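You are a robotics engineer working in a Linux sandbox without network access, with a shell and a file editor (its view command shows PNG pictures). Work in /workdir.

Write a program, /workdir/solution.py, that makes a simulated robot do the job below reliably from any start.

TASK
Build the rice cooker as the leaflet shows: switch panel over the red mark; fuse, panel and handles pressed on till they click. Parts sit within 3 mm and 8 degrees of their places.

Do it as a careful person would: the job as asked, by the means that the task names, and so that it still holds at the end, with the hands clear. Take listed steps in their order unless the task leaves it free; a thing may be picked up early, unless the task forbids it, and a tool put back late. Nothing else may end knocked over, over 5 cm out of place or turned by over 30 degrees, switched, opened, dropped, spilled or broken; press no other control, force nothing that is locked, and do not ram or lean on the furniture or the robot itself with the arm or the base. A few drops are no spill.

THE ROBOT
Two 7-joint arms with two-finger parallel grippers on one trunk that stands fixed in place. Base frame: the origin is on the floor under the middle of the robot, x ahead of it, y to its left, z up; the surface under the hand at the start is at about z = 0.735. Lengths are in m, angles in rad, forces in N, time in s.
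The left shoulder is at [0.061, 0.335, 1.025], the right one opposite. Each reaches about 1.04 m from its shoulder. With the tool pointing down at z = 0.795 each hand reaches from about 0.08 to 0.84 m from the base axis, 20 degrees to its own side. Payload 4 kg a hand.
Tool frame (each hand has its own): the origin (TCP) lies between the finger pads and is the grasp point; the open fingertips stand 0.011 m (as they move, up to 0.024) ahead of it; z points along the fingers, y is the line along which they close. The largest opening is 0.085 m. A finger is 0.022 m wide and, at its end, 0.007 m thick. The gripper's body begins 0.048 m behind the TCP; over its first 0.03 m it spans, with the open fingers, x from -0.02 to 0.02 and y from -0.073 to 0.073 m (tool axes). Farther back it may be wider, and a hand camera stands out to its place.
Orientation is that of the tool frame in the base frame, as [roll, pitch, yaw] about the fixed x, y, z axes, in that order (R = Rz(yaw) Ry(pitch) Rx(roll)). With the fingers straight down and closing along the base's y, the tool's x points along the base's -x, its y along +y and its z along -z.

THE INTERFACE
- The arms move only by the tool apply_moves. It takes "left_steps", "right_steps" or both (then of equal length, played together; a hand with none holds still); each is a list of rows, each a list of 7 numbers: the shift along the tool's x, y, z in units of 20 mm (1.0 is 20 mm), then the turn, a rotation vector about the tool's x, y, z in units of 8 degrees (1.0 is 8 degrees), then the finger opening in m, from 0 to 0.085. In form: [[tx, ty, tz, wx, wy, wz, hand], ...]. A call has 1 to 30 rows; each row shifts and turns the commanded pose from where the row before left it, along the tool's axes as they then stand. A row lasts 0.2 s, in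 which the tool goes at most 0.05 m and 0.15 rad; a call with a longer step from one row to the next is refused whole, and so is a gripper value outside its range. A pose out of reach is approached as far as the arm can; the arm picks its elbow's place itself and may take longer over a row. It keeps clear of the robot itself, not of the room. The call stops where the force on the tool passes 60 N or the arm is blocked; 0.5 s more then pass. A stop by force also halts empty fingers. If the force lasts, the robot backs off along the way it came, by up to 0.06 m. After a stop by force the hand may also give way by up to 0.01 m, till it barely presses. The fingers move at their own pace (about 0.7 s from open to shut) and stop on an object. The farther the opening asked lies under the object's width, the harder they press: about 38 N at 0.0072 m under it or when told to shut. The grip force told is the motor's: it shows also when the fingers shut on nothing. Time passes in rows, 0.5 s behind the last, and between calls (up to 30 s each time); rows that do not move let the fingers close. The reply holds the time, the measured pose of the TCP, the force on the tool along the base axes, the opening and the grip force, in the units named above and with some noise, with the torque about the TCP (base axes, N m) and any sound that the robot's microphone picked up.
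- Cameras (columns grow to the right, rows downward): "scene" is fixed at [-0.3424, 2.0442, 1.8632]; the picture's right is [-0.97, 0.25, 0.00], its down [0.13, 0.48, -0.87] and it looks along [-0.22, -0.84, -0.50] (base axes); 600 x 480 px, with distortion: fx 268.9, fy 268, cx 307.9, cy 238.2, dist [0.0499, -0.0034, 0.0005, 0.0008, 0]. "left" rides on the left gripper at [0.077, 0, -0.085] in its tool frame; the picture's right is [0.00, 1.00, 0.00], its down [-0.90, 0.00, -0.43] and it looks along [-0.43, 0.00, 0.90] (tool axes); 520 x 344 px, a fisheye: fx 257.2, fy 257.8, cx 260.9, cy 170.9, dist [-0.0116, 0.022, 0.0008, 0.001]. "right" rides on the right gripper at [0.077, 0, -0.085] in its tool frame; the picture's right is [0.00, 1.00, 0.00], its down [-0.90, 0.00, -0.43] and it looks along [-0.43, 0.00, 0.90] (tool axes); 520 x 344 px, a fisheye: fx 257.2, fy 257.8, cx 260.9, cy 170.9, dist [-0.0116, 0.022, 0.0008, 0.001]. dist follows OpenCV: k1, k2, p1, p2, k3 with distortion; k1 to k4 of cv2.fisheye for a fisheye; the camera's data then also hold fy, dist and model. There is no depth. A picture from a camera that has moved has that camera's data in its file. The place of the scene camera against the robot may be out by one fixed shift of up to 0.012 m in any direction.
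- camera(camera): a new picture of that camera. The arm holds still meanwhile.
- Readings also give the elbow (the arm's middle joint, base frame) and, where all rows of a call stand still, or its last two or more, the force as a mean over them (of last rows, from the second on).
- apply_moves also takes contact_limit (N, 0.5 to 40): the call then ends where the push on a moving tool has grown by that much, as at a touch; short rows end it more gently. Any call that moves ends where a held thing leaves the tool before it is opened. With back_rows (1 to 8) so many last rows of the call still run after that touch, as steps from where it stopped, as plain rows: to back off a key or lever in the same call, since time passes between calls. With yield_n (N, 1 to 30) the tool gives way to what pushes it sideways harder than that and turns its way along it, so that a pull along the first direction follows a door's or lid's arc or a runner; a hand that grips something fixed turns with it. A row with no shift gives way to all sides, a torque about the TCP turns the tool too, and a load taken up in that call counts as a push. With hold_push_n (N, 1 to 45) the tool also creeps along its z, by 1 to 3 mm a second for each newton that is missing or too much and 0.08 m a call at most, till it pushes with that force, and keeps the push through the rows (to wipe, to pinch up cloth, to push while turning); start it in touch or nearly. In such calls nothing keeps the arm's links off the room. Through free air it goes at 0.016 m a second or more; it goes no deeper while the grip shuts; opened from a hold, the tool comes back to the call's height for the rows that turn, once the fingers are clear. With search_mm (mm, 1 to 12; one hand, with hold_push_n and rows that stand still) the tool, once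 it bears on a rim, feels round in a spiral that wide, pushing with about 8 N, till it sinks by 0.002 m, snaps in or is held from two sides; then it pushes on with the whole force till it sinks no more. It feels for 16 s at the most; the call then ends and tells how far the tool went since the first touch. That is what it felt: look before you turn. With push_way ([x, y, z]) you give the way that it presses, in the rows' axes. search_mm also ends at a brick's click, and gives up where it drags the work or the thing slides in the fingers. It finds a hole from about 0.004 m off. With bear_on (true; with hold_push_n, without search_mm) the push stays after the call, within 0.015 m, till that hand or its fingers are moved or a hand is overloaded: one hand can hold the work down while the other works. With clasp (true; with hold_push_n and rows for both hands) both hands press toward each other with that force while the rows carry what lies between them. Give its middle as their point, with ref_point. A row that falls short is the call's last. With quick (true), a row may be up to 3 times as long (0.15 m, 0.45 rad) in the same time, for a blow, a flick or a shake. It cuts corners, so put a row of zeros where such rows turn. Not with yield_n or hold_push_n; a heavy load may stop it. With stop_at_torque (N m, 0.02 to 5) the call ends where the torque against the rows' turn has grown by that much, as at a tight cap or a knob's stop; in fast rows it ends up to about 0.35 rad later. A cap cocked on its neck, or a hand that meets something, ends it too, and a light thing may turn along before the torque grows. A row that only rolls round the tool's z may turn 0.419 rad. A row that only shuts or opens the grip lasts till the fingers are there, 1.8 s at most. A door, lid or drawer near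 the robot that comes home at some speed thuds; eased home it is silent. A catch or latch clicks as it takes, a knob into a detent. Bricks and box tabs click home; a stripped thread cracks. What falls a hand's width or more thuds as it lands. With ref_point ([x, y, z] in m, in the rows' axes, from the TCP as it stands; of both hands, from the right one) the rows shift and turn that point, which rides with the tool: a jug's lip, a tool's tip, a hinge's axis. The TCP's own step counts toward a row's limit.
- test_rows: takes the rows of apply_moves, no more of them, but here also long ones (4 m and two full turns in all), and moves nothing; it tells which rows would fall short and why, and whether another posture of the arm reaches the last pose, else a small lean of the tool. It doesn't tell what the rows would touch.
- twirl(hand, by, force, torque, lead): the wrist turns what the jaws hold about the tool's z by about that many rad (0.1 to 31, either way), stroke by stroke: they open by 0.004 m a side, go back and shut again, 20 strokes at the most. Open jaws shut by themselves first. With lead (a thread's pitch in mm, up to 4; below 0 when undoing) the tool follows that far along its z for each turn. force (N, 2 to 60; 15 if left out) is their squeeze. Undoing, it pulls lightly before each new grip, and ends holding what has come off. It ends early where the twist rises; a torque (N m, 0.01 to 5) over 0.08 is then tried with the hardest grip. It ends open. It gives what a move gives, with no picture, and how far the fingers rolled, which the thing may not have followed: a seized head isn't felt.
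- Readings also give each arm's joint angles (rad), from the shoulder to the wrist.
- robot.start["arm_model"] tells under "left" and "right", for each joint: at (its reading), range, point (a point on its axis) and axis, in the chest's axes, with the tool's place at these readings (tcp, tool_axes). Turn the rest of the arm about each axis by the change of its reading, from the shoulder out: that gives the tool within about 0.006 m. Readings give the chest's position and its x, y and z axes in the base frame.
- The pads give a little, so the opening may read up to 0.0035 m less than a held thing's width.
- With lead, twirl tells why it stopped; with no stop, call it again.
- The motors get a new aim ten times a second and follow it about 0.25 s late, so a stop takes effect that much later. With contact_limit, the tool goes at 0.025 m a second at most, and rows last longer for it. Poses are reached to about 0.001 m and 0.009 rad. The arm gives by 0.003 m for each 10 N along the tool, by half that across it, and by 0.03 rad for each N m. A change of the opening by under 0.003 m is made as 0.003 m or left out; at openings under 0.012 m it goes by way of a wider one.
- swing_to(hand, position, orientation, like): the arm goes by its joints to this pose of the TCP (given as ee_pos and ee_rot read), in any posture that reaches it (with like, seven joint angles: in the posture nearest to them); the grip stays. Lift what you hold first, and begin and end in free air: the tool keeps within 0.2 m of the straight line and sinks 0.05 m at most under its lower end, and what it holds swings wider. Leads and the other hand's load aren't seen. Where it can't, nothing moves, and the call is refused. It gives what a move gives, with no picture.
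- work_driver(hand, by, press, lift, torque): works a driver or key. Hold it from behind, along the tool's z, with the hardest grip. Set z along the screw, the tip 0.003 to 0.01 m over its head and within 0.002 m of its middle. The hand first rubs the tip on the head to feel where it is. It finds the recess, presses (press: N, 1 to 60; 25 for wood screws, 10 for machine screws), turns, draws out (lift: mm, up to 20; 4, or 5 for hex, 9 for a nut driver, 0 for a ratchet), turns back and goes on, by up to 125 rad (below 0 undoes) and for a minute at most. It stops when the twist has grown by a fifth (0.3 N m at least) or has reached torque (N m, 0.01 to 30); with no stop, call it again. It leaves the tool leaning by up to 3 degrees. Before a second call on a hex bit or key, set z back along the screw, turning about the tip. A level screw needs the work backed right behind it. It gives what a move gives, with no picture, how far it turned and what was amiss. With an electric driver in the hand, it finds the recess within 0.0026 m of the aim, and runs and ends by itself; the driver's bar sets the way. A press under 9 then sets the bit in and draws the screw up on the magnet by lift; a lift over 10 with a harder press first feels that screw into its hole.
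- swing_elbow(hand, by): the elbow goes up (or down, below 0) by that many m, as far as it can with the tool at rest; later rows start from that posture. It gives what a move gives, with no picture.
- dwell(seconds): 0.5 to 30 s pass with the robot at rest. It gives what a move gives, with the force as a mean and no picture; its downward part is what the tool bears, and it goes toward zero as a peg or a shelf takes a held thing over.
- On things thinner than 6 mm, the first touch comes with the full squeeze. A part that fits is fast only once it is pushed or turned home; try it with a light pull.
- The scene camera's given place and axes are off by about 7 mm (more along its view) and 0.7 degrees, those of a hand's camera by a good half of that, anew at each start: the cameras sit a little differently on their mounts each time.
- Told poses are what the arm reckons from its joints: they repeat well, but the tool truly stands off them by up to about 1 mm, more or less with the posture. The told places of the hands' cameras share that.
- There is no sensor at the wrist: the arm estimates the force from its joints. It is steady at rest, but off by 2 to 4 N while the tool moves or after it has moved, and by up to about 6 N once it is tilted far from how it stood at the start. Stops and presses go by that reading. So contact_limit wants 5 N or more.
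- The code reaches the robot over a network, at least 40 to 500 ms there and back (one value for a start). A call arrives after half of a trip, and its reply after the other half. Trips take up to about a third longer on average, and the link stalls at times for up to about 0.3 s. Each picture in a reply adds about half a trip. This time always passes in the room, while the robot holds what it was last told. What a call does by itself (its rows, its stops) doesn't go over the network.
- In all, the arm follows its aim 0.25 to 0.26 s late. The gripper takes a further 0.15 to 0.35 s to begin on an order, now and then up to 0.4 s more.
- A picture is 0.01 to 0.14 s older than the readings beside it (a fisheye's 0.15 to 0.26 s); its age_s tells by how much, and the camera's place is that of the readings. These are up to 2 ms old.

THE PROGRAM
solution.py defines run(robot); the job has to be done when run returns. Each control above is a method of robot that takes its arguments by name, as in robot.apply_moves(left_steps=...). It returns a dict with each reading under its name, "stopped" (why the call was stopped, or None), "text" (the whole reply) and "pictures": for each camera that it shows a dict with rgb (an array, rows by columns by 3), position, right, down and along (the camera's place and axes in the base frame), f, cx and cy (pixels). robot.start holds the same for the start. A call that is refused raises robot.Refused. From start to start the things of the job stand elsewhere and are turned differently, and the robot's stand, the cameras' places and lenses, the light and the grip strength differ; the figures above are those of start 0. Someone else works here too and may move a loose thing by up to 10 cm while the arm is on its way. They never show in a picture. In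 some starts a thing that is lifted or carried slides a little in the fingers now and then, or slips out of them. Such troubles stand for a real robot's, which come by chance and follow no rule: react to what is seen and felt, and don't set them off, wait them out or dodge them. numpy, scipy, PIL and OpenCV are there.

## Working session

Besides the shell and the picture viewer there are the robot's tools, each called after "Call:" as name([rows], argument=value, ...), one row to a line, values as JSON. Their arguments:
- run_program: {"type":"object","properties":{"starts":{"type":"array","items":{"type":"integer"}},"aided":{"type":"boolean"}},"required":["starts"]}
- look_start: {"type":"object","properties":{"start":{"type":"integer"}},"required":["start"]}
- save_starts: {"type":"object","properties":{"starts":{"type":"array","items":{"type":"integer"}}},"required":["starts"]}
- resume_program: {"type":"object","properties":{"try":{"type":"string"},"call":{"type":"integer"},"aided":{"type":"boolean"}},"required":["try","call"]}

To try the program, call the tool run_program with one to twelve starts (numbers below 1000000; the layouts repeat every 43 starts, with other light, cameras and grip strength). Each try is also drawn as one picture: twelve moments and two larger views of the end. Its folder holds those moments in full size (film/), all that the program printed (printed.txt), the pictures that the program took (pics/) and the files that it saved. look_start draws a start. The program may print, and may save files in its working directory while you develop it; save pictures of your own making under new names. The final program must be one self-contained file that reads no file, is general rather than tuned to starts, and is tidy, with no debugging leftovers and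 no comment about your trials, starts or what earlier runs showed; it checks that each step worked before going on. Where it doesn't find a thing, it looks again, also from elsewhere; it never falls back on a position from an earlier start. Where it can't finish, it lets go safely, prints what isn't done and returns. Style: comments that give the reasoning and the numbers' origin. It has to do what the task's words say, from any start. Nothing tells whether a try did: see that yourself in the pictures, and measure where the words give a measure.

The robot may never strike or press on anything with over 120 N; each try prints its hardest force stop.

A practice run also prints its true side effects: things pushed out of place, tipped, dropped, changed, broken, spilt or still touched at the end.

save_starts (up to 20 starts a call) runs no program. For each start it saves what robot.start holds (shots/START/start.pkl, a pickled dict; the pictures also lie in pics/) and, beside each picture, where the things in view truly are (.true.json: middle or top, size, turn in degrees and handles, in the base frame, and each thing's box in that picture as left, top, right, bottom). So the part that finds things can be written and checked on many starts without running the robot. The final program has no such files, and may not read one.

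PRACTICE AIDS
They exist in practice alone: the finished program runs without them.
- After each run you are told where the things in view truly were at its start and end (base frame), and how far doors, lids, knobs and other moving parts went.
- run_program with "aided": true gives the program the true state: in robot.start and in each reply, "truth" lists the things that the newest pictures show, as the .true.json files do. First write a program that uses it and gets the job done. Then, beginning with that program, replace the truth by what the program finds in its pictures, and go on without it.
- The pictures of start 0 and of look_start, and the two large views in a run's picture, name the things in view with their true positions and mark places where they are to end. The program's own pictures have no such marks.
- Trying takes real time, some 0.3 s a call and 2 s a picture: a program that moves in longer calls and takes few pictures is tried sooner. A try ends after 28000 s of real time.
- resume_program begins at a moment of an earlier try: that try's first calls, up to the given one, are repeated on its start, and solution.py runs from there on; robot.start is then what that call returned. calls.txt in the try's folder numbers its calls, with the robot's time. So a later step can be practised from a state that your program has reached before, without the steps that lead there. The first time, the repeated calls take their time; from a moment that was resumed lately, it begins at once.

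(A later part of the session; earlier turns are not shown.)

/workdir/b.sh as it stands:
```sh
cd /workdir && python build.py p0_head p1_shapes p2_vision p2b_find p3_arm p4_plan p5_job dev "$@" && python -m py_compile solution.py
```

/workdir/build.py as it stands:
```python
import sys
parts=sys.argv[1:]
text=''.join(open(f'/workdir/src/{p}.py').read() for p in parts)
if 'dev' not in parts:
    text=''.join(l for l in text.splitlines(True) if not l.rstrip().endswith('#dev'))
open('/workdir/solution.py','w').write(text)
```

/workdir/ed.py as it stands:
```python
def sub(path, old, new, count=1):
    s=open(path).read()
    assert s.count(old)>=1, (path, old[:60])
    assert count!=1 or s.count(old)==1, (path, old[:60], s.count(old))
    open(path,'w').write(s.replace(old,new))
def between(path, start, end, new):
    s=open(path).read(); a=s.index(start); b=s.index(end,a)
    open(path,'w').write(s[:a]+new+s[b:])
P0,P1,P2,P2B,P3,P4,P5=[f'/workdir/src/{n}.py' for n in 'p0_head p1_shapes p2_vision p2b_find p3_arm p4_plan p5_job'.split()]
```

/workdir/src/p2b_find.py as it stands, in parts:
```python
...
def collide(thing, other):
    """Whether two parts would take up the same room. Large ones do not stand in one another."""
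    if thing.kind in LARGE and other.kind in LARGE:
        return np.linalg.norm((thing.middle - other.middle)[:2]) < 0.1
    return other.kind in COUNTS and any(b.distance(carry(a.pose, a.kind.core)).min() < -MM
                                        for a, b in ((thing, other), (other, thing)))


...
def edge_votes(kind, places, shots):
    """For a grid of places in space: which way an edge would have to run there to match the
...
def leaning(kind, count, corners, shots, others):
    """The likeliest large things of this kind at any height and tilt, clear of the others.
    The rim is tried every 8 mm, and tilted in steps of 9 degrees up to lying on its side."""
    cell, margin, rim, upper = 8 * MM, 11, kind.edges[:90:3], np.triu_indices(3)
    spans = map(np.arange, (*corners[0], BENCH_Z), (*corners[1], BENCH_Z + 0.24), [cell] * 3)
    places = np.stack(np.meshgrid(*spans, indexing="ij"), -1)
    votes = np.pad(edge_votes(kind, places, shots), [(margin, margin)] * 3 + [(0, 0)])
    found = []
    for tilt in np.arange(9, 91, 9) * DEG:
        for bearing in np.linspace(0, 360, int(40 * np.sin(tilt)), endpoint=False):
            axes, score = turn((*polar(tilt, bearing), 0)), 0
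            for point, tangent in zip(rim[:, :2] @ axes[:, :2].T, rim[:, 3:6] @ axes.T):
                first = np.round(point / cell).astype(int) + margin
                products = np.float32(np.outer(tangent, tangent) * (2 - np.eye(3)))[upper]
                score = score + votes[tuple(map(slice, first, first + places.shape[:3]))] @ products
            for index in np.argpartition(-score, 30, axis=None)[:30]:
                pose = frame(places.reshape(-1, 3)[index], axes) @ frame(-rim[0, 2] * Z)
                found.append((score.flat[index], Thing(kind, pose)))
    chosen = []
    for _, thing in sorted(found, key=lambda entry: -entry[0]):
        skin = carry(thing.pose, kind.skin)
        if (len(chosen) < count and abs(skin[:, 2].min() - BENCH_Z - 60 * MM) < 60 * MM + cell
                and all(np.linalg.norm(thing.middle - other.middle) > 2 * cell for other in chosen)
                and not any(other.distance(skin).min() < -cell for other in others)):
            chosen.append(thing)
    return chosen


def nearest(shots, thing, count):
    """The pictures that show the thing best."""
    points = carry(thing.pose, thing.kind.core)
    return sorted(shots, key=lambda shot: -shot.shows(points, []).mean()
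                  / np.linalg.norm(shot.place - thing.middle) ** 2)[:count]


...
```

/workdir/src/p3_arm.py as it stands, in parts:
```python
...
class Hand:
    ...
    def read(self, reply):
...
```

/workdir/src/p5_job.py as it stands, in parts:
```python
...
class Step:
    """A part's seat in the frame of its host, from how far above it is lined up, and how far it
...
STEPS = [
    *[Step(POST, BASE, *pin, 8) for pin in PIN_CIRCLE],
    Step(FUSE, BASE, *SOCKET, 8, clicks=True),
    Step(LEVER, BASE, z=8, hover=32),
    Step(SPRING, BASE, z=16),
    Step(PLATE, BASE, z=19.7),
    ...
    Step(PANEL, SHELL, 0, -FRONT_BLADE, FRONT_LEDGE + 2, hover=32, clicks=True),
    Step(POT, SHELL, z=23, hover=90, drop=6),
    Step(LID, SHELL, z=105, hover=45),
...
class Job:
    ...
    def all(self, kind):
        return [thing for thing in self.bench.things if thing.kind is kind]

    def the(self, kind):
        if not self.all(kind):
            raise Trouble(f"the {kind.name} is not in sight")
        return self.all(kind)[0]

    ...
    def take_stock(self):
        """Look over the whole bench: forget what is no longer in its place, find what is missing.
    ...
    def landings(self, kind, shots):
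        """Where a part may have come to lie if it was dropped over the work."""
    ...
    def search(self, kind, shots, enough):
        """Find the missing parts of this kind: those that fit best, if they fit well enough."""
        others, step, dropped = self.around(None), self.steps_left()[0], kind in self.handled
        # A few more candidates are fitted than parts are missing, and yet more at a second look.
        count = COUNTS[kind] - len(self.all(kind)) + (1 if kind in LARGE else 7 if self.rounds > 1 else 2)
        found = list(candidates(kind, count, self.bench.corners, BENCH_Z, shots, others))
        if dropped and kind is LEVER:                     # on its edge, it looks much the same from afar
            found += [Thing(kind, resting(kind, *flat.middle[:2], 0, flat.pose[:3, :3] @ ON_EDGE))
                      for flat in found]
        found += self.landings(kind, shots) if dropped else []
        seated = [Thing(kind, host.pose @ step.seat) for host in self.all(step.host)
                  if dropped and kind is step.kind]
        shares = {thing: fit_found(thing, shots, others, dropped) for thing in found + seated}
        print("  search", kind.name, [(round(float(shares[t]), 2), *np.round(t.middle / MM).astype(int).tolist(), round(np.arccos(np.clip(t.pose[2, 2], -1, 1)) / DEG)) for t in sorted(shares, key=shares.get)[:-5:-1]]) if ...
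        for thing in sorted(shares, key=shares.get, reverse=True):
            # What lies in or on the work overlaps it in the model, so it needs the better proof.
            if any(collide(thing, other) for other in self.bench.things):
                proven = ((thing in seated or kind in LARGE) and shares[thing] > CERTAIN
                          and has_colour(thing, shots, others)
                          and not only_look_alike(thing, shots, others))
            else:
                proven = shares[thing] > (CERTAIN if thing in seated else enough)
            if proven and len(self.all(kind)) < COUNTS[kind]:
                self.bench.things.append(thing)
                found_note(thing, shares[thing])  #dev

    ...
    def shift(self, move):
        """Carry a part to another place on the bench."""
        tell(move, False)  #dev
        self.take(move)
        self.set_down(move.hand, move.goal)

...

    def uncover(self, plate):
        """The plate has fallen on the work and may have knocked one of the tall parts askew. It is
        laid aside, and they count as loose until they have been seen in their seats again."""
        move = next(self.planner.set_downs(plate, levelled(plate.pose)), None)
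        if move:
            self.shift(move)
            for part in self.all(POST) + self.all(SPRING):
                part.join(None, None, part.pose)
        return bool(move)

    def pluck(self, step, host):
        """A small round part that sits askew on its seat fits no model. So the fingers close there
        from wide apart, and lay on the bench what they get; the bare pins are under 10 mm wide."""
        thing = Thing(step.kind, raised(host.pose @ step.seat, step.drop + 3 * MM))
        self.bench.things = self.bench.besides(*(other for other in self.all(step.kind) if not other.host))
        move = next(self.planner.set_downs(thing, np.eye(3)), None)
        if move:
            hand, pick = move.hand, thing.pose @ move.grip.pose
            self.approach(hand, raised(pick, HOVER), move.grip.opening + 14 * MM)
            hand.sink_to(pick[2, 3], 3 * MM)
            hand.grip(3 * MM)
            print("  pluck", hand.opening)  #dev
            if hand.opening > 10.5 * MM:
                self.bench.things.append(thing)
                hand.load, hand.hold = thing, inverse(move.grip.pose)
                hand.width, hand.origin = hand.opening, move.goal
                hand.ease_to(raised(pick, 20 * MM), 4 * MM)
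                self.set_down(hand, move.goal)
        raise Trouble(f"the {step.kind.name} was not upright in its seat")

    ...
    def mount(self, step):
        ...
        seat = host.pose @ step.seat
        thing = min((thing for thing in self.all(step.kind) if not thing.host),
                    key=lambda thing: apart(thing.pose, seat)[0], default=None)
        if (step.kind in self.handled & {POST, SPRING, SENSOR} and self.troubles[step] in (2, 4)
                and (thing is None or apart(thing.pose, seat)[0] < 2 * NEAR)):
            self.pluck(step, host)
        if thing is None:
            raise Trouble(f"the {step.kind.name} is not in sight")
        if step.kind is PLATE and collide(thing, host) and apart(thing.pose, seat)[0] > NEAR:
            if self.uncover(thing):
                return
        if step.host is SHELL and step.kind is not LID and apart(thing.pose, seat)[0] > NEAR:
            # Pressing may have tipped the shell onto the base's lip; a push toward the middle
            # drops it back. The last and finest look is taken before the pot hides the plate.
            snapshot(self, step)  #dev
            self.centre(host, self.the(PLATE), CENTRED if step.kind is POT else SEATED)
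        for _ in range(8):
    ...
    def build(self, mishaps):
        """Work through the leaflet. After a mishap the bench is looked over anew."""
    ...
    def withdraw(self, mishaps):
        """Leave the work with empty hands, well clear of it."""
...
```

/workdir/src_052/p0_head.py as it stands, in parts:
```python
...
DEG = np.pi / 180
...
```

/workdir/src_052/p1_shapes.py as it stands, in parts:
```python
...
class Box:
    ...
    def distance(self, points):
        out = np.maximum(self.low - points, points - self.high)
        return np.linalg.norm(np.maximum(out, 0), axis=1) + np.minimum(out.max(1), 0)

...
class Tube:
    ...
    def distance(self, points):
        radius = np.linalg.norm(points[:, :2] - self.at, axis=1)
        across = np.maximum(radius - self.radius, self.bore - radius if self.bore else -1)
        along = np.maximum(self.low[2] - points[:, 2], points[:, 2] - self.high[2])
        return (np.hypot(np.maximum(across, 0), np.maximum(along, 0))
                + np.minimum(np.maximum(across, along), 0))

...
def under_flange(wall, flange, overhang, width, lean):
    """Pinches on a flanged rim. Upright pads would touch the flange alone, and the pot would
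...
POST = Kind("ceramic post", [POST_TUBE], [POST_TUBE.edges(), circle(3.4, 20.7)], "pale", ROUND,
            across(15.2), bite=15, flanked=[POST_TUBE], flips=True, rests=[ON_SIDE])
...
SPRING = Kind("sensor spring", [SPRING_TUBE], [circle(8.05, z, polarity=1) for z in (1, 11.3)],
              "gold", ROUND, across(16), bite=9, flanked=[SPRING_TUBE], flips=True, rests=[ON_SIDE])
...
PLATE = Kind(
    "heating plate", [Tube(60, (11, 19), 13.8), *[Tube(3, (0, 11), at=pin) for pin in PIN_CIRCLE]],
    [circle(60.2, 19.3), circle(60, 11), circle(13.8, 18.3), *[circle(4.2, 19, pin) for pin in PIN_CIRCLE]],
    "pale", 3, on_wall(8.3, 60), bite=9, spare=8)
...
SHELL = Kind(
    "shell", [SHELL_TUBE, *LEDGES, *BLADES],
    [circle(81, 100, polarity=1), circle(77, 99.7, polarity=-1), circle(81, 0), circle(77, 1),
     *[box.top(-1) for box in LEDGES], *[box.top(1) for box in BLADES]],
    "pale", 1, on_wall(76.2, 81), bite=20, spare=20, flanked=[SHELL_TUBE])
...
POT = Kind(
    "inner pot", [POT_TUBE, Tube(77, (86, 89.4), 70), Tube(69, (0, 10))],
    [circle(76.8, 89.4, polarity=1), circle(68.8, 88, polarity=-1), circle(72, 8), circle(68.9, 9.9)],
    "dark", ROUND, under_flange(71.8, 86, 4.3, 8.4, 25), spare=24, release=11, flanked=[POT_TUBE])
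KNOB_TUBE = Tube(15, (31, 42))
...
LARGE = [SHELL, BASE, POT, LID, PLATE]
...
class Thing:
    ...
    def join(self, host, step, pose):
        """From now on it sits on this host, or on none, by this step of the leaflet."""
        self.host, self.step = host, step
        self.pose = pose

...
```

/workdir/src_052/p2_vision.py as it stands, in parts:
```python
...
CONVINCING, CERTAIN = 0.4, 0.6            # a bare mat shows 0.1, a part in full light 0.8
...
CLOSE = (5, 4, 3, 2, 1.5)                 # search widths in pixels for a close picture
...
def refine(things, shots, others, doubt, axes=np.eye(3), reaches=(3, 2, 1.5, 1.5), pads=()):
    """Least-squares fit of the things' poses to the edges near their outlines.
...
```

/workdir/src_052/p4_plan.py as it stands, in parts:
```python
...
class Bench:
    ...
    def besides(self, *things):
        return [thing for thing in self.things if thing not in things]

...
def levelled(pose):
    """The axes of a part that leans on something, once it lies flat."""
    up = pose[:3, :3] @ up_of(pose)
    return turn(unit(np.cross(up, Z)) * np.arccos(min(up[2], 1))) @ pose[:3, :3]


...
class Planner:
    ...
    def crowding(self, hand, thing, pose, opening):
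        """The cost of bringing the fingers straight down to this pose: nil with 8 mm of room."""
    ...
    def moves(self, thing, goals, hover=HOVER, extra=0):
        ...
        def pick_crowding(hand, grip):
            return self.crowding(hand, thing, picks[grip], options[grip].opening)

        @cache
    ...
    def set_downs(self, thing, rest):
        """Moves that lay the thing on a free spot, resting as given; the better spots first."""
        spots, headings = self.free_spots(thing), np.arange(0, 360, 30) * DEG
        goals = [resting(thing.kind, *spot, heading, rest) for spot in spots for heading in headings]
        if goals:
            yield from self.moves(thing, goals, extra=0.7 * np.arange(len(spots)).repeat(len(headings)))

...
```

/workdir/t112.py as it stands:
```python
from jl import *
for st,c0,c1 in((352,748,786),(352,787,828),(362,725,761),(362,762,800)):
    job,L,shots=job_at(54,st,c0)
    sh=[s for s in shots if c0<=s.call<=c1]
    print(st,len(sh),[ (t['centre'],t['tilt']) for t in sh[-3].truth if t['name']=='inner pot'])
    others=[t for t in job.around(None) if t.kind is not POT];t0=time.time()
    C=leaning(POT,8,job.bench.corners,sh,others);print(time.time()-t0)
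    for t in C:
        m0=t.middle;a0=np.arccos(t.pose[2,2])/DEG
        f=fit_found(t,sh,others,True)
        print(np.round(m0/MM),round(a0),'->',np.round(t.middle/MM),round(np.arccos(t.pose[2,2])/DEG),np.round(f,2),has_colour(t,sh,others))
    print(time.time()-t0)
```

```bash
cd /workdir && cat jl.py; cat src/dev.py; grep -l "next_move" t*.py | tail -8; ls shots | wc -l
```

```text
from dl import *
class Fake:
    def __init__(s,start): s.start=start
def job_at(run,st,call):
    d=glob.glob(f'/workdir/runs/{run:03d}_start{st}')[0]
    S=pickle.load(open(d+'/snaps.pkl','rb'));L,shots=load(run,st)
    ks=[k for k in S if k<=call];snap=S[max(ks) if ks else min(S)]
    job=Job(Fake(snap['start']));job.bench.furnish(snap['mat']);job.rounds=snap['rounds']
    job.bench.things[:]=[Thing(KINDS[t[0]],t[1]) for t in snap['things']]
    for kind in (BASE,SHELL,None):
        for thing,(_,pose,host,step,known) in zip(job.bench.things,snap['things']):
            if kind in (None,thing.kind):
                thing.host=None if host is None else job.bench.things[host]
                thing.pose,thing.step,thing.faces_known=pose,None if step is None else STEPS[step],known
    r=next(r for n,k,r in L[call::-1] if 'left_ee_pos' in r and 'left_joint angles' in r)
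    for h,v in zip(job.hands,snap['hands']):
        h.eye.error,h.eye.gain=v[2],v[3];h.read({'stopped':None,**r});h.aim=h.pose
    for s in shots: s.eye=job.left.eye if s.side=='left' else job.right.eye
    return job,L,shots


# ================================================================ development hooks (not in the final file)
import pickle, traceback, time
LOG = []
NOTES = []
NAMES = {'rice cooker base': BASE, 'ceramic post': POST, 'switch arm': LEVER, 'sensor spring': SPRING,
         'heating plate': PLATE, 'pot sensor': SENSOR, 'rice cooker shell': SHELL, 'inner pot': POT,
         'rice cooker lid': LID, 'thermal fuse': FUSE, 'switch panel': PANEL, 'side handle': HANDLE}


class Spy:
    def __init__(self, robot):
        self._robot, self.start, self.Refused = robot, robot.start, robot.Refused
        self.calls = 0
        self.last = robot.start
        self.now = robot.start.get("time_s", 0)
        self.truth = robot.start.get("truth") or []
        LOG.append(("start", {}, robot.start))

    def __getattr__(self, name):
        def call(**kw):
            reply = getattr(self._robot, name)(**kw)
            self.calls += 1
            self.last = reply
            self.now = reply.get("time_s", self.now)
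            if name == "camera":
                self.truth = reply.get("truth") or []
            LOG.append((name, kw, reply))
            extra = {k: v for k, v in reply.items() if k not in KNOWN and not k.startswith(("left", "right", "chest", "stopped in"))}
            why = reply.get("stopped") or ""
            if why and "changed by as much" not in why:
                extra["open"] = reply.get("left_opening"), reply.get("right_opening")
            if "changed by as much as was asked" in why:
                why = ""
            if extra or why:
                print(f"    [{self.calls}] {name}", why, extra or "")
            return reply
        return call


KNOWN = {"head pan, tilt", "stops so far", "stopped", "text", "time_s", "truth", "pictures", "taken"}


def against_truth(thing, axes=np.eye(3)):
    kind = thing.kind
    centre = carry(thing.pose, (kind.low + kind.high) / 2)
    same = [t for t in SPY.truth if NAMES.get(t["name"]) is kind]
    if not same:
        return ""
    t = min(same, key=lambda t: np.linalg.norm(t["centre"] - centre))
    return f"| t-e {np.round((t['centre'] - centre) @ axes / MM, 1)} tilt {t['tilt']}"


def faces_truth(thing):
    for t in SPY.truth:
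        if NAMES.get(t["name"]) is thing.kind:
            axes = turn(t["yaw"] * DEG * Z) @ turn(t["tilt"] * DEG * X)
            return f"z agree {axes[:, 2] @ thing.pose[:3, 2]:.1f} y agree {axes[:, 1] @ thing.pose[:3, 1]:.1f}"


def found_note(thing, share):
    if JOB.rounds > 1 or share < 0.6:
        print(f"  found {thing.kind.name} {share:.2f}", np.round(thing.middle / MM), np.round(thing.pose[2, :3]))


def note(tag, thing, fit, before, shot, axes=np.eye(3)):
    move = (thing.middle - carry(before, thing.kind.middle)) @ axes / MM
    twist = turn_vector(thing.pose[:3, :3] @ before[:3, :3].T) @ axes / DEG
    print(f"  [{SPY.calls}] {tag} {thing.kind.name.split()[-1]} {fit.share:.2f}/{fit.count} d{np.round(move, 1)} r{np.round(twist, 1)}",
          against_truth(thing, axes))
    NOTES.append((SPY.calls, tag, thing.kind.name, thing.pose, before, shot.eye.error,
                  [(t.kind.name, t.pose) for t in JOB.bench.things if t is not thing], shot.eye.gain, tuple(fit)))


def tell(move, final):
    thing = move.thing
    pick, put = thing.pose @ move.grip.pose, move.goal @ move.grip.pose
    (h0, l0), (h1, l1) = heading_and_lean(pick), heading_and_lean(put)
    print(f"[{SPY.calls}] t={SPY.now:.0f} {thing.kind.name} {'SEAT' if final else 'down'} {move.hand.side} w{move.grip.width / MM:.0f}",
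          np.round(thing.middle / MM), f"h{h0 / DEG:.0f} l{np.linalg.norm(l0) / DEG:.0f} ->", np.round(move.goal[:3, 3] / MM),
          f"h{h1 / DEG:.0f} l{np.linalg.norm(l1) / DEG:.0f}")


SNAPS = {}
RESUME = None


def snapshot(job, step):
    things = job.bench.things
    SNAPS[SPY.calls] = dict(
        step=[s is step for s in STEPS].index(True), mat=job.bench.mat, start={k: v for k, v in FIRST.items() if k != "truth"}, rounds=job.rounds,
        things=[(t.kind.name, t.pose, things.index(t.host) if t.host else None, STEPS.index(t.step) if t.step else None, t.faces_known) for t in things],
        hands=[(h.aim, h.asked, h.eye.error, h.eye.gain, h.pose, h.angles, h.opening) for h in job.hands])


def restore(robot, snap):
    global JOB, FIRST
    FIRST = robot.start = snap["start"]
    job = Job(robot)
    kinds = {k.name: k for k in COUNTS}
    job.bench.furnish(snap["mat"])
    job.rounds = snap["rounds"]
    job.bench.things[:] = [Thing(kinds[t[0]], t[1]) for t in snap["things"]]
    for kind in (BASE, SHELL, None):
      for thing, (_, pose, host, step, known) in zip(job.bench.things, snap["things"]):
        if kind in (None, thing.kind):
            thing.host = None if host is None else job.bench.things[host]
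            thing.pose, thing.step, thing.faces_known = pose, None if step is None else STEPS[step], known
    for h, values in zip(job.hands, snap["hands"]):
        h.aim, h.asked, h.eye.error, h.eye.gain, h.pose, h.angles, h.opening = values
    return job, STEPS[snap["step"]:]


def experiment(job, steps):
    job.build((Trouble,))
    job.withdraw((Trouble,))


_run = run
_init = Job.__init__


def _new_init(self, robot):
    global JOB
    JOB = self
    _init(self, robot)


Job.__init__ = _new_init


def run(robot):
    global SPY
    global FIRST
    SPY = Spy(robot)
    FIRST = robot.start
    np.set_printoptions(precision=4, suppress=True, linewidth=200)
    import builtins
    out = open("dev.txt", "w")
    real = builtins.print
    globals()["print"] = lambda *a, **k: (real(*a, **k, file=out), out.flush())
    try:
        if RESUME:
            SPY.calls = RESUME[1]
            experiment(*restore(SPY, pickle.load(open(f"/workdir/runs/{RESUME[0]}/snaps.pkl", "rb"))[RESUME[1]]))
        else:
            _run(SPY)
    except Exception:
        print(traceback.format_exc())
        real(traceback.format_exc()[-200:])
    real("end", SPY.calls, round(SPY.now), "left", len(JOB.steps_left()))
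    with open("log.pkl", "wb") as f:
        pickle.dump(LOG, f)
    with open("notes.pkl", "wb") as f:
        pickle.dump(NOTES, f)
    with open("snaps.pkl", "wb") as f:
        pickle.dump(SNAPS, f)
t106.py
t61.py
tp.py
61
```

```bash
cd /workdir && cp -r src src_054 && cat > e41.py <<'EOF'
from ed import *
sub(P2B, """            chosen.append(thing)
    return chosen
""", """            chosen.append(thing)
    for thing in chosen:
        refine([thing], nearest(shots, thing, 5), others, [cell] * 3 + [9 * DEG] * 3, reaches=(12, 8, 6, *CLOSE))
    return chosen
""")
sub(P5, """        found += self.landings(kind, shots) if dropped else []
""", """        found += self.landings(kind, shots) if dropped else []
        if dropped and kind in LARGE and enough < CERTAIN:            # so slow that it comes last
            found += leaning(kind, 5, self.bench.corners, shots, others)
""")
sub(P1, "under_flange(71.8, 86, 4.3, 8.4, 25)", "under_flange(71.8, 86, 4.3, 8.4, 15)")
sub(P5, "Step(POT, SHELL, z=23, hover=90, drop=6)", "Step(POT, SHELL, z=23, hover=85, drop=12)")
EOF
python e41.py && sh b.sh && python t112.py; cat t106.py | head -40
```

```text
352 19 [([0.671, -0.096, 0.872], 33)]
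24.646005153656006
[671. -96. 872.] 32 -> [671. -96. 872.] 32 0.74 True
[671. -96. 872.] 32 -> [671. -96. 872.] 32 0.74 True
[671. -96. 872.] 32 -> [671. -96. 872.] 32 0.75 True
[671. -96. 872.] 32 -> [671. -96. 872.] 32 0.75 True
[665. -98. 874.] 33 -> [671. -96. 872.] 32 0.75 True
[671. -96. 872.] 32 -> [671. -96. 872.] 32 0.76 True
[658. -84. 827.] 7 -> [658. -84. 827.] 7 0.14 True
[661. -80. 817.] 2 -> [657. -82. 817.] 2 0.1 True
36.77812576293945
352 18 [([0.671, -0.096, 0.872], 33)]
23.3000431060791
[671. -96. 871.] 32 -> [671. -96. 871.] 32 0.7 True
[671. -96. 872.] 32 -> [671. -96. 872.] 32 0.71 True
[671. -96. 871.] 32 -> [671. -96. 871.] 32 0.71 True
[671. -96. 871.] 32 -> [671. -96. 871.] 32 0.7 True
[663. -71. 806.] 12 -> [664. -71. 806.] 12 0.11 True
[671. -96. 871.] 32 -> [671. -96. 871.] 32 0.71 True
[671. -96. 872.] 32 -> [671. -96. 872.] 32 0.72 True
[662. -85. 805.] 2 -> [662. -85. 805.] 2 0.1 True
34.55773162841797
362 17 [([0.611, -0.299, 0.818], 56)]
22.60589098930359
[ 608. -124.  814.] 9 -> [ 608. -124.  814.] 9 0.38 True
[ 625. -141.  785.] 27 -> [ 623. -144.  785.] 27 0.25 True
[ 587. -147.  792.] 37 -> [ 586. -146.  792.] 37 0.23 True
[ 587. -103.  807.] 40 -> [592. -99. 807.] 40 0.19 True
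[ 609. -153.  787.] 41 -> [ 613. -153.  787.] 41 0.23 True
[610. -96. 810.] 41 -> [614. -96. 810.] 41 0.19 True
[ 577. -131.  792.] 35 -> [ 580. -137.  792.] 35 0.24 True
[ 628. -149.  817.] 48 -> [ 628. -149.  817.] 48 0.2 True
34.03204035758972
362 18 [([0.611, -0.299, 0.818], 56)]
22.199613571166992
[ 608. -123.  815.] 9 -> [ 608. -123.  815.] 9 0.37 True
[ 619. -150.  812.] 37 -> [ 621. -148.  812.] 37 0.19 False
[ 586. -101.  807.] 43 -> [590. -97. 807.] 43 0.18 True
[ 589. -149.  795.] 38 -> [ 592. -151.  795.] 38 0.21 True
[ 577. -131.  791.] 35 -> [ 580. -137.  791.] 35 0.24 True
[610. -96. 811.] 41 -> [615. -96. 811.] 41 0.2 True
[ 592. -141.  805.] 37 -> [ 596. -136.  805.] 37 0.24 True
[ 587. -116.  819.] 56 -> [ 589. -112.  819.] 56 0.2 True
33.83953237533569
from jl import *
import time
for call in (94,118,142):
    job,L,shots=job_at(51,321,call)
    job.shift=lambda m: print('shift',m.hand.side,np.round(m.goal[:2,3]*1000),round(np.arctan2(m.goal[1,0],m.goal[0,0])/DEG))
    t=time.time();job.turn_base();print(call,time.time()-t)
job,L,shots=job_at(51,321,524)
step=[s for s in STEPS if s.kind is PANEL][0]
t=time.time();m=job.planner.next_move(job.the(PANEL),[job.the(SHELL).pose@step.seat],step.hover);print(m and (m.hand.side,np.round(m.goal,2)),time.time()-t)
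```

```bash
cd /workdir && cat > e42.py <<'EOF'
from ed import *
sub(P2B, """    votes = np.pad(edge_votes(kind, places, shots), [(margin, margin)] * 3 + [(0, 0)])
""", """    votes = edge_votes(kind, places, shots)
    for other in others:                                  # their rims would outvote the one looked for
        votes[other.distance(places.reshape(-1, 3)).reshape(places.shape[:3]) < cell] = 0
    votes = np.pad(votes, [(margin, margin)] * 3 + [(0, 0)])
""")
EOF
python e42.py && sh b.sh && python t112.py
```

```text
352 19 [([0.671, -0.096, 0.872], 33)]
23.58667826652527
[671. -96. 872.] 32 -> [671. -96. 872.] 32 0.74 True
[671. -96. 872.] 32 -> [671. -96. 872.] 32 0.74 True
[671. -96. 872.] 32 -> [671. -96. 872.] 32 0.75 True
[671. -96. 872.] 32 -> [671. -96. 872.] 32 0.75 True
[665. -98. 874.] 33 -> [671. -96. 872.] 32 0.75 True
[670. -92. 850.] 11 -> [669. -92. 850.] 11 0.11 True
[671. -96. 872.] 32 -> [671. -96. 872.] 32 0.75 True
[ 385. -122.  833.] 45 -> [ 389. -118.  833.] 45 0.16 False
34.99881553649902
352 18 [([0.671, -0.096, 0.872], 33)]
26.416093111038208
[671. -96. 871.] 32 -> [671. -96. 871.] 32 0.7 True
[671. -96. 872.] 32 -> [671. -96. 872.] 32 0.71 True
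[671. -96. 871.] 32 -> [671. -96. 871.] 32 0.71 True
[671. -96. 871.] 32 -> [671. -96. 871.] 32 0.72 True
[665. -99. 873.] 33 -> [671. -96. 871.] 32 0.72 True
[671. -96. 871.] 32 -> [671. -96. 871.] 32 0.71 True
[671. -96. 871.] 32 -> [671. -96. 871.] 32 0.7 True
[ 671. -104.  842.] 7 -> [ 670. -104.  842.] 7 0.12 True
38.639302015304565
362 17 [([0.611, -0.299, 0.818], 56)]
24.28538727760315
[ 608. -125.  815.] 9 -> [ 608. -124.  815.] 9 0.38 True
[ 603. -122.  817.] 7 -> [ 607. -120.  817.] 7 0.37 True
[ 610. -123.  820.] 9 -> [ 610. -123.  820.] 9 0.39 False
[ 605. -118.  811.] 4 -> [ 606. -125.  811.] 4 0.4 True
[ 600. -155.  792.] 28 -> [ 600. -153.  792.] 28 0.22 True
[ 604. -123.  823.] 11 -> [ 606. -123.  823.] 11 0.32 False
[ 599. -135.  823.] 10 -> [ 604. -131.  823.] 10 0.25 False
[ 587. -144.  776.] 22 -> [ 587. -147.  776.] 22 0.21 False
32.78470849990845
362 18 [([0.611, -0.299, 0.818], 56)]
22.798399448394775
[ 609. -126.  816.] 9 -> [ 609. -123.  816.] 9 0.36 False
[ 604. -123.  818.] 8 -> [ 605. -122.  818.] 8 0.36 False
[ 610. -123.  819.] 8 -> [ 610. -123.  819.] 8 0.4 False
[ 606. -117.  811.] 3 -> [ 603. -122.  811.] 3 0.34 True
[ 600. -153.  788.] 27 -> [ 603. -154.  788.] 27 0.24 True
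[ 605. -123.  820.] 10 -> [ 605. -123.  820.] 10 0.37 False
[ 599. -135.  822.] 11 -> [ 605. -131.  822.] 11 0.26 False
[ 589. -144.  778.] 22 -> [ 587. -146.  778.] 22 0.21 False
29.776333332061768
```

```bash
cd /workdir && cp src_054/p2b_find.py src/p2b_find.py && cat > e42.py <<'EOF'
from ed import *
sub(P2B, """            chosen.append(thing)
    return chosen
""", """            chosen.append(thing)
    for thing in chosen:
        refine([thing], nearest(shots, thing, 5), others, [cell] * 3 + [9 * DEG] * 3,
               reaches=(12, 8, 6, *CLOSE))
    return chosen
""")
between(P5, "    def uncover(self, plate):", "    def pluck(", '''    def uncover(self, thing):
        """The plate or the pot has fallen on the work, and is laid aside. The plate may have knocked
        a tall part askew, so these count as loose until they have been seen in their seats again."""
        move = next(self.planner.set_downs(thing, levelled(thing.pose)), None)
        if move:
            self.shift(move)
            for part in self.all(POST) + self.all(SPRING) if thing.kind is PLATE else []:
                part.join(None, None, part.pose)
        return bool(move)

''')
sub(P5, "if step.kind is PLATE and collide(thing, host) and apart", "if step.kind in (PLATE, POT) and collide(thing, host) and apart")
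sub(P4, """            return self.crowding(hand, thing, picks[grip], options[grip].opening)
""", """            # A pot that has come to lean may be in the way of the fingers itself.
            return self.crowding(hand, None if thing.kind is POT else thing, picks[grip],
                                 options[grip].opening)
""")
EOF
python e42.py && sh b.sh && awk 'length>108 && !/#dev/' src/p*.py; grep -n "" runs/054_start352/dev.txt | sed -n '/inner pot SEAT/,+22p' | cut -c1-220; sed -n 728,752p runs/054_start352/calls.txt | cut -c1-150
```

```text
311:[729] t=1370 inner pot SEAT right w8 [ 740. -359.  780.] h-135 l25 -> [668. -94. 780.] h-128 l25
312:  check  (0)
313:  [734] host shell 0.78/365 d[-0.5  0.5  0. ] r[ 0.   0.  -0.1] | t-e [0.7 0.2 0. ] tilt 0
314:  check  (1)
315:  [739] loose pot 0.80/249 d[0.  0.5 0. ] r[0. 0. 0.] | t-e [ 0.5 -1.   0.3] tilt 0
316:  [744] load pot 0.73/188 d[-0.4 -7.4  6.1] r[ 6.2 -0.1 -0. ] | t-e [-0.6  0.9 -0.5] tilt 6
317:    [746] apply_moves stopped in row 7 (right hand): the held thing left the tool; the commanded pose is now the measured one {'open': (0.0848, 0.0)}
318:the inner pot has slipped out of the fingers; looking again
319:  [766] still shell 0.38/1807 d[0.6 0.7 0. ] r[0.  0.  0.3] | t-e [0.1 0.6 0. ] tilt 0
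320:   still lid [  0.97 585.  ]
321:  search inner pot [(0.13, 661, -82, 819, 0), (0.07, 672, -87, 819, 0)]
322:  [785] still shell 0.30/1775 d[0.  0.1 0. ] r[ 0.   0.  -0.1] | t-e [0.  0.5 0. ] tilt 0
323:   still lid [  0.96 725.  ]
324:  search inner pot [(0.1, 658, -83, 819, 0), (0.06, 674, -88, 819, 0)]
325:the inner pot is not in sight; looking again
326:  [807] still shell 0.38/1791 d[-0.   0.1  0. ] r[ 0.   0.  -0.1] | t-e [0.1 0.3 0. ] tilt 0
327:   still lid [  0.96 658.  ]
328:  search inner pot [(0.09, 656, -96, 819, 0), (0.06, 665, -87, 819, 0)]
329:  [827] still shell 0.29/1780 d[0.1 0.  0. ] r[0.  0.  0.1] | t-e [-0.   0.3  0. ] tilt 0
330:   still lid [  0.94 725.  ]
331:  search inner pot [(0.1, 659, -83, 819, 0), (0.06, 674, -87, 819, 0)]
332:the inner pot is not in sight; looking again
333:  [848] still shell 0.39/1796 d[-0.  -0.1  0. ] r[ 0.  0. -0.] | t-e [-0.   0.4  0. ] tilt 0
728 1369.9 s apply_moves
729 1370.1 s camera
730 1373.4 s apply_moves
731 1373.6 s camera
732 1374.7 s apply_moves
733 1376.0 s apply_moves
734 1376.2 s camera
735 1379.5 s apply_moves
736 1379.8 s camera
737 1380.8 s apply_moves
738 1383.0 s apply_moves
739 1383.2 s camera
740 1384.8 s apply_moves
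741 1387.5 s apply_moves
742 1389.2 s apply_moves
743 1391.5 s apply_moves
744 1391.8 s camera
745 1394.0 s apply_moves
746 1396.4 s apply_moves
747 1399.1 s dwell
748 1399.3 s camera
749 1399.6 s camera
750 1404.9 s apply_moves
751 1405.1 s camera
752 1407.2 s apply_moves
```

```bash
cd /workdir && for f in runs/05[0-4]_start*/dev.txt; do echo -n "$(echo $f | cut -d/ -f2) "; grep "load pot" $f | head -3 | sed 's/.*d\[/d[/; s/|.*//' | tr '\n' ' '; echo; done | cut -c1-150 | head -60
```

```text
050_start307 d[ 0.6 -4.   2.9] r[3.4 0.2 0. ]  d[ 0.1 -0.7  0.2] r[ 0.6 -0.  -0. ]  
050_start308 d[-0.1  0.3  0.4] r[-0.1  0.   0. ]  d[ 0.2 -0.   0.1] r[0. 0. 0.]  
050_start309 d[-0.2 -4.   3.3] r[ 3.4 -0.1 -0. ]  d[ 0.2 -1.1  0.5] r[1.  0.1 0. ]  d[ 0.4 -1.7  1.8] r[1.5 0.1 0. ]  
050_start310 d[ 0.2 -0.9  2. ] r[0.8 0.1 0. ]  d[-0.  -0.4  0.4] r[ 0.4 -0.1 -0. ]  
050_start311 d[0.4 0.2 0.4] r[-0.1  0.   0. ]  d[ 0.1 -0.1  0.5] r[0.2 0.1 0. ]  
050_start312 d[ 0.1 -2.1  1.6] r[1.8 0.1 0. ]  d[ 0.1 -0.5  0.5] r[0.5 0.  0. ]  
050_start313 d[ 0.1 -5.3  3.8] r[4.5 0.2 0. ]  d[ 0.2 -1.   0.7] r[0.8 0.1 0. ]  
050_start314 d[-0.2 -3.1  2.1] r[ 2.7 -0.1 -0. ]  d[ 0.2 -0.7  0.5] r[ 0.6 -0.  -0. ]  
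050_start315 d[ 0.  -5.6  4.9] r[ 4.8 -0.1 -0. ]  d[ 0.3 -1.1  0.2] r[0.9 0.  0. ]  
050_start316 d[ 0.3 -3.8  7.3] r[3.7 0.5 0.1]  d[ 0.2 -1.8 -1.5] r[ 1.2 -0.2 -0. ]  
050_start317 d[ 0.9 -4.6  4. ] r[ 3.8 -0.2 -0. ]  d[ 0.2 -0.7  0.5] r[0.6 0.1 0. ]  
050_start318 d[ 0.1 -4.1  3.7] r[3.5 0.1 0. ]  d[ 0.  -0.6  0.4] r[0.4 0.  0. ]  
051_start319 d[ 0.1 -1.9  2.2] r[ 1.7 -0.1 -0. ]  d[ 0.1 -0.6  0.5] r[0.6 0.  0. ]  
051_start320 d[-0.6 -5.6  4.6] r[ 4.7 -0.1 -0. ]  d[ 0.4 -1.   0.4] r[0.8 0.1 0. ]  
051_start321 
051_start322 d[ 0.4 -3.   3.1] r[2.5 0.  0. ]  d[ 0.1 -0.7  0.5] r[0.6 0.  0. ]  
051_start323 d[-0.1 -1.3  1.9] r[1.2 0.1 0. ]  d[ 0.1 -0.6  0.6] r[0.5 0.1 0. ]  
051_start324 d[ 0.8 -5.8  5.5] r[4.9 0.1 0. ]  d[ 0.2 -1.2  0.2] r[0.9 0.  0. ]  
051_start325 d[ 0.4  0.6 -0.4] r[-0.3 -0.2 -0. ]  d[ 0.3 -0.3  0.2] r[0.3 0.  0. ]  
051_start326 d[ 0.3  0.6 -1.2] r[-0.4  0.2  0. ]  d[ 0.2 -0.2  0.1] r[ 0.2 -0.  -0. ]  
051_start327 d[ 0.4 -3.1  3.1] r[2.7 0.1 0. ]  d[ 0.1 -0.7  0.5] r[ 0.6  0.  -0. ]  
051_start328 d[-0.1 -9.3  7.2] r[7.5 0.4 0. ]  d[ 0.4 -1.8  0.8] r[1.4 0.2 0. ]  
051_start329 d[-0.3 -1.   1.7] r[0.9 0.  0. ]  d[-0.  -0.4  0.4] r[0.4 0.  0. ]  
051_start330 d[0.3 0.7 0.6] r[-0.5  0.1  0. ]  d[ 0.2 -4.6  6.8] r[4.1 0.2 0. ]  
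052_start321 d[ 0.2 -2.2  2.1] r[ 2.  -0.1 -0. ]  d[ 0.2 -0.7  0.5] r[0.6 0.  0. ]  
052_start331 
052_start332 d[-0.   0.6 -1.4] r[-0.3  0.   0. ]  d[ 0.1 -0.   0. ] r[0.1 0.  0. ]  
052_start333 d[-0.4  3.7  3.7] r[-3.4 -0.2  0. ]  d[0.  1.2 0.6] r[-0.8  0.2 -0. ]  d[-0.  -3.9  4.6] r[3.4 0.  0. ]  
052_start334 d[ 0.1 -0.5  1. ] r[ 0.4 -0.2 -0. ]  d[ 0.1 -0.3  0.4] r[ 0.4 -0.  -0. ]  
052_start335 d[ 0.6 -0.2  0. ] r[0.2 0.  0. ]  d[ 0.2 -0.8  0.6] r[0.7 0.  0. ]  
052_start336 d[-0.3  0.4  0.9] r[-0.2  0.2  0. ]  d[0.1 0.2 0.2] r[-0.1 -0.  -0. ]  
052_start344 d[ 0.4 -1.7  1.2] r[ 1.6 -0.1 -0. ]  d[ 0.2 -0.6  0.5] r[0.5 0.1 0. ]  
052_start345 d[ 0.3 -1.4  2. ] r[ 1.3 -0.  -0. ]  d[ 0.2 -0.5  0.5] r[0.4 0.1 0. ]  
052_start346 d[ 0.  -1.3  1.4] r[1.3 0.  0. ]  d[ 0.1 -0.4  0.4] r[ 0.5 -0.  -0. ]  
052_start347 d[ 0.5  0.6 -0.7] r[-0.4 -0.1 -0. ]  d[0.2 0.1 0. ] r[-0.  0.  0.]  
052_start348 d[-0.  -2.6  2.9] r[2.3 0.  0. ]  d[ 0.2 -0.5  0.6] r[0.5 0.1 0. ]  
053_start263 d[ 0.  -2.1  2.8] r[2.  0.1 0. ]  d[ 0.2 -0.6  0.7] r[0.4 0.2 0. ]  
053_start272 d[ 0.  -2.9  2.1] r[2.5 0.1 0. ]  d[ 0.3 -0.8  0.5] r[0.7 0.  0. ]  
053_start317 d[-0.2 -4.9  4.3] r[ 4.1 -0.2 -0. ]  d[ 0.2 -0.8  0.5] r[0.7 0.  0. ]  
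053_start331 d[ 0.8 -3.9  3.4] r[3.4 0.1 0. ]  d[ 0.2 -0.3  0.4] r[ 0.4 -0.  -0. ]  
053_start349 d[-0.3 -1.4  1.4] r[1.2 0.1 0. ]  d[ 0.1 -0.5  0.5] r[0.5 0.  0. ]  
053_start350 d[ 0.3 -4.4  3.8] r[3.7 0.2 0. ]  d[ 0.1 -0.7  0.5] r[ 0.6  0.  -0. ]  
054_start351 d[-0.3 -3.1  2.3] r[ 2.7 -0.2 -0. ]  d[ 0.2 -0.7  0.5] r[0.6 0.  0. ]  
054_start352 d[-0.4 -7.4  6.1] r[ 6.2 -0.1 -0. ]  
054_start353 d[ 0.3 -2.3  1.9] r[1.9 0.  0. ]  d[ 0.1 -0.6  0.4] r[ 0.5 -0.  -0. ]  
054_start354 d[-0.5 -4.7  3.3] r[ 4.  -0.1 -0. ]  d[ 0.1 -0.9  0.5] r[0.7 0.1 0. ]  
054_start355 d[ 1.4  0.3 -0.6] r[-0.2  0.2  0. ]  d[ 0.2 -0.4  0.4] r[0.4 0.  0. ]  
054_start356 d[-0.  -2.5  2.4] r[ 2.2 -0.   0. ]  d[ 0.2 -0.7  0.7] r[0.6 0.1 0. ]  
054_start357 d[-0.1 -0.  -0.1] r[0.1 0.  0. ]  d[ 0.1 -0.4  0.5] r[0.4 0.  0. ]  
054_start358 d[ 0.4 -1.3  1.3] r[1.2 0.  0. ]  d[ 0.2 -0.7  0.6] r[0.6 0.1 0. ]  
054_start359 d[-0.2 -2.6  2.6] r[2.3 0.1 0. ]  d[ 0.1 -0.6  0.6] r[0.5 0.1 0. ]  
054_start360 d[ 0.8 -2.3  1.7] r[2.  0.1 0. ]  d[ 0.2 -0.7  0.6] r[0.6 0.1 0. ]  
054_start361 d[ 0.4 -2.2  2. ] r[1.9 0.1 0. ]  d[ 0.1 -0.4  0.6] r[0.4 0.1 0. ]  
054_start362 d[ 0.1 -7.2 10.8] r[ 5.9 -0.1 -0. ]  
```

```bash
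cd /workdir && cp src/x.py x_old.py && cat > src/x.py <<'EOF'

RESUME = tuple(eval(open("/workdir/resume.txt").read()))


def experiment(job, steps):
    job.handled = {step.kind for step in STEPS[:STEPS.index(steps[0]) + 1]}
    reply = SPY.dwell(seconds=0.5)
    for hand in job.hands:
        hand.read(reply)
        hand.aim, hand.gauged = hand.pose, True
    job.bench.things = job.bench.besides(job.the(POT))
    job.take_stock()
    job.build((Trouble,))
    job.withdraw((Trouble,))
EOF
echo '("054_start352", 729)' > resume.txt && sh b.sh x
```

```text
(no output)
```

Call:
resume_program(try="054_start352", call=747, aided=true)

```text
start 352: the program ran to its end; ended at 1815 s after 197 calls; force stops 0; side effects: none; picture: runs/055_start352/film.png
truly, at the start (base frame, m): rice cooker base middle [0.667, -0.092, 0.748], turned -85.0 degrees; ceramic post middle [0.703, -0.248, 0.746], turned 163.0 degrees; ceramic post middle [0.525, 0.036, 0.746], turned -56.0 degrees; ceramic post middle [0.625, 0.025, 0.746], turned -84.0 degrees; switch arm middle [0.53, -0.102, 0.739], turned 35.0 degrees; sensor spring middle [0.663, -0.226, 0.741], turned 81.0 degrees; heating plate middle [0.411, 0.12, 0.745], turned 42.0 degrees; rice cooker shell middle [0.751, 0.13, 0.785], turned -90.0 degrees; inner pot middle [0.74, -0.359, 0.78], turned -85.0 degrees; rice cooker lid middle [0.464, -0.278, 0.756], turned -102.0 degrees; switch panel middle [0.77, -0.222, 0.743], turned -40.0 degrees; side handle middle [0.59, 0.185, 0.744], turned -179.0 degrees; side handle middle [0.424, -0.14, 0.744], turned -143.0 degrees; steel thumb nut middle [0.53, 0.313, 0.741], turned -90.0 degrees; steel thumb nut middle [0.585, 0.313, 0.741], turned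 -90.0 degrees; motor end bell middle [0.575, 0.393, 0.754], turned 0.0 degrees
truly, at the end (base frame, m): rice cooker base middle [0.668, -0.093, 0.748], turned -85.0 degrees; heating plate middle [0.669, -0.093, 0.764], turned 36.0 degrees; rice cooker shell middle [0.66, -0.094, 0.801], turned -83.0 degrees; inner pot middle [0.67, -0.093, 0.818], turned -74.0 degrees; rice cooker lid middle [0.67, -0.092, 0.877], turned -94.0 degrees; switch panel middle [0.578, -0.104, 0.787], turned -84.0 degrees; side handle middle [0.658, 0.001, 0.83], turned 97.0 degrees; side handle middle [0.68, -0.187, 0.83], turned -84.0 degrees; motor end bell middle [0.575, 0.393, 0.754], turned 0.0 degrees; motor stator middle [0.575, 0.478, 0.753], turned 0.0 degrees; steel thumb nut middle [0.53, 0.313, 0.741], turned -90.0 degrees; steel thumb nut middle [0.585, 0.313, 0.741], turned -90.0 degrees; front fan guard middle [0.75, 0.371, 0.754], turned 0.0 degrees; motor rotor middle [0.805, 0.508, 0.8], turned -90.0 degrees; guard cap middle [0.805, 0.581, 0.742], turned -90.0 degrees
end 926 1815 left 0
```

```bash
cd /workdir && cut -c1-200 runs/055_start352/dev.txt
```

```text
  [749] still shell 0.38/1811 d[0.  1.2 0. ] r[0.  0.  0.1] | t-e [0.2 0.6 0. ] tilt 0
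   still lid [  0.96 581.  ]
  search inner pot [(0.13, 661, -82, 819, 0), (0.07, 669, -91, 819, 0)]
  [770] still shell 0.29/1789 d[0.2 0.2 0. ] r[ 0.   0.  -0.1] | t-e [-0.   0.4  0. ] tilt 0
   still lid [  0.96 725.  ]
  search inner pot [(0.75, 671, -96, 872, 32), (0.75, 671, -96, 872, 32), (0.75, 671, -96, 872, 32), (0.75, 671, -96, 872, 32)]
  found inner pot 0.75 [671. -96. 872.] [-0.  0.  1.]
[770] t=1500 inner pot down right w8 [671. -96. 872.] h74 l22 -> [370.  -5. 735.] h76 l15
  check  (1)
  [776] loose pot 0.84/231 d[ 0.1 -0.1  0. ] r[-0.   0.  -0.4] | t-e [0.1 0.  0.2] tilt 33
  [781] load pot 0.83/178 d[ 1.2 -1.9 -1.7] r[ 2.1  0.1 -0. ] | t-e [-0.6 -0.4  0.5] tilt 31
  [787] load pot 0.87/175 d[-2.4  1.6  3.8] r[-1.7 -2.2  0.1] | t-e [-0.3 -0.3 -0.5] tilt 3
  lower 0.1 False
  [793] loose pot 0.94/253 d[-0.3 -0.8  0. ] r[0. 0. 0.] | t-e [ 0.3 -0.2  0.3] tilt 0
  check  (1)
  [800] host shell 0.83/324 d[ 0.7 -0.5  0. ] r[ 0.   0.  -0.1] | t-e [ 0.3 -0.1  0. ] tilt 0
  [800] host plate 0.88/165 d[ 0.2 -1.5  0. ] r[ 0.   0.  -0.1] | t-e [ 0.2  0.7 -0.2] tilt 0
  check  (1)
  [805] host shell 0.83/315 d[ 0.3 -1.1  0. ] r[ 0.   0.  -0.1] | t-e [0. 1. 0.] tilt 0
  [805] host plate 0.97/172 d[-0.1  0.   0. ] r[ 0.  0. -0.] | t-e [ 0.3  0.7 -0.2] tilt 0
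  centre shell [-0.4 -1. ] [-0.7  0.2] [-0.6 -0.4]
[806] t=1604 inner pot SEAT right w8 [370.  -6. 780.] h-104 l15 -> [669. -94. 786.] h-98 l15
  check  (1)
  [810] host shell 0.79/386 d[-0.2  0.3  0. ] r[0.  0.  0.3] | t-e [0.2 0.8 0. ] tilt 0
  check  (1)
  [816] loose pot 0.98/231 d[-0.2  0.4  0. ] r[0. 0. 0.] | t-e [ 0.5 -0.6  0.3] tilt 0
  [821] load pot 0.99/180 d[0.3 0.1 0.5] r[-0.1 -0.1 -0. ] | t-e [0.3 0.9 0.2] tilt 0
  [826] load pot 0.80/180 d[ 0.1 -0.   0.4] r[ 0.1 -0.  -0. ] | t-e [-0.3  1.  -0.4] tilt 0
  [826] host shell 0.84/324 d[-0. -0.  0.] r[ 0.  0. -0.] | t-e [0.2 0.8 0. ] tilt 0
  lower -1.0 False
  [834] host shell 0.79/303 d[ 0.1 -0.1  0. ] r[0.  0.  0.1] | t-e [0.2 0.9 0. ] tilt 0
  [834] seat pot 0.87/213 d[-2.1  0.9  0. ] r[0. 0. 0.] | t-e [ 0.9 -0.1 -0.7] tilt 0
  check  (1)
  [839] host pot 0.95/270 d[ 0.7 -0.7  0. ] r[ 0.  0. -0.] | t-e [ 0.1  0.5 -0.7] tilt 0
  [839] host shell 0.90/50 d[0.  0.6 0. ] r[ 0.   0.  -0.5] | t-e [0.1 0.2 0. ] tilt 0
  check  (1)
  [844] host pot 0.84/270 d[0.1 0.6 0. ] r[ 0.  0. -0.] | t-e [ 0.  -0.1 -0.7] tilt 0
  [844] host shell 0.92/50 d[-0.1  0.   0. ] r[0.  0.  0.1] | t-e [0.3 0.2 0. ] tilt 0
  centre inner pot [1.4 0.5] [ 1.2 -0.1] [1.3 0.2]
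  check  (1)
  [851] host pot 0.93/94 d[ 0.9 -0.7  0. ] r[ 0.  0. -0.] | t-e [-0.8  0.7 -0.7] tilt 0
  shove right 0
  check  (1)
  [862] host pot 0.92/270 d[0.9 0.4 0. ] r[ 0.  0. -0.] | t-e [ 0.2  0.3 -0.7] tilt 0
  [862] host shell 0.90/59 d[ 0.3 -0.1  0. ] r[ 0.  0. -0.] | t-e [-0.   0.3  0. ] tilt 0
  check  (1)
  [867] host pot 0.84/270 d[-0.3  0.5  0. ] r[ 0.  0. -0.] | t-e [ 0.5 -0.1 -0.7] tilt 0
  [867] host shell 0.96/49 d[-0.7 -0.1  0. ] r[0.  0.  0.1] | t-e [0.7 0.4 0. ] tilt 0
  centre inner pot [-0.3  0.2] [-0.7 -0.4] [-0.5 -0.1]
[867] t=1710 lid SEAT right w30 [ 465. -278.  756.] h-90 l0 -> [669. -93. 856.] h-83 l0
  check  (0)
  [872] host shell 0.85/428 d[ 0.8 -0.1  0. ] r[0. 0. 0.] | t-e [-0.1  0.5  0. ] tilt 0
  check  (1)
  [879] loose lid 0.98/130 d[-0.8  0.2  0. ] r[0. 0. 0.] | t-e [-0.2  0.1  0. ] tilt 0
  [884] load lid 0.91/109 d[-0.5 -0.1  0.9] r[-0.1 -0.3 -0. ] | t-e [ 0.1  0.3 -1.1] tilt 0
  [888] load lid 0.84/109 d[-0.  0. -0.] r[0. 0. 0.] | t-e [ 0.5  0.3 -0.5] tilt 0
  [888] host shell 0.93/103 d[-0.1 -0.7  0. ] r[0.  0.  0.1] | t-e [-0.   1.3  0. ] tilt 0
  lower -0.2 False
  [895] host shell 0.89/175 d[-0.1  0.3  0. ] r[ 0.   0.  -0.2] | t-e [0.1 0.9 0. ] tilt 0
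  [895] seat lid 0.91/145 d[0.8 0.5 0. ] r[0. 0. 0.] | t-e [ 0.9 -0.7  0. ] tilt 0
  check  (1)
  [900] host lid 0.90/145 d[ 0.4 -1.1  0. ] r[ 0.  0. -0.] | t-e [0.5 0.3 0. ] tilt 0
  [900] host shell 0.91/67 d[0.  0.7 0. ] r[ 0.   0.  -0.2] | t-e [0.1 0.2 0. ] tilt 0
  check  (1)
  [905] host lid 0.89/145 d[-0.2  0.6  0. ] r[ 0.  0. -0.] | t-e [ 0.7 -0.3  0. ] tilt 0
  [905] host shell 0.92/77 d[-0.  -0.1  0. ] r[0. 0. 0.] | t-e [0.1 0.3 0. ] tilt 0
  centre lid [-1.1  1.2] [-1.   0.5] [-1.1  0.9]
  check  (1)
  [910] host lid 1.00/56 d[ 0.3 -0.5  0. ] r[ 0.  0. -0.] | t-e [0.3 0.2 0. ] tilt 0
  shove right 0
  check  (1)
  [920] host lid 0.94/145 d[-1.   1.7  0. ] r[ 0.  0. -0.] | t-e [0.3 0.5 0. ] tilt 0
  [920] host shell 0.87/84 d[0.1 0.6 0. ] r[0. 0. 0.] | t-e [-0.1 -0.2  0. ] tilt 0
  check  (1)
  [925] host lid 0.97/145 d[-0.4  0.1  0. ] r[ 0.  0. -0.] | t-e [0.7 0.4 0. ] tilt 0
  [925] host shell 0.99/69 d[-0.4 -0.4  0. ] r[ 0.   0.  -0.1] | t-e [0.3 0.2 0. ] tilt 0
  centre lid [-0.2 -0.2] [-0.2 -0.7] [-0.2 -0.4]
```

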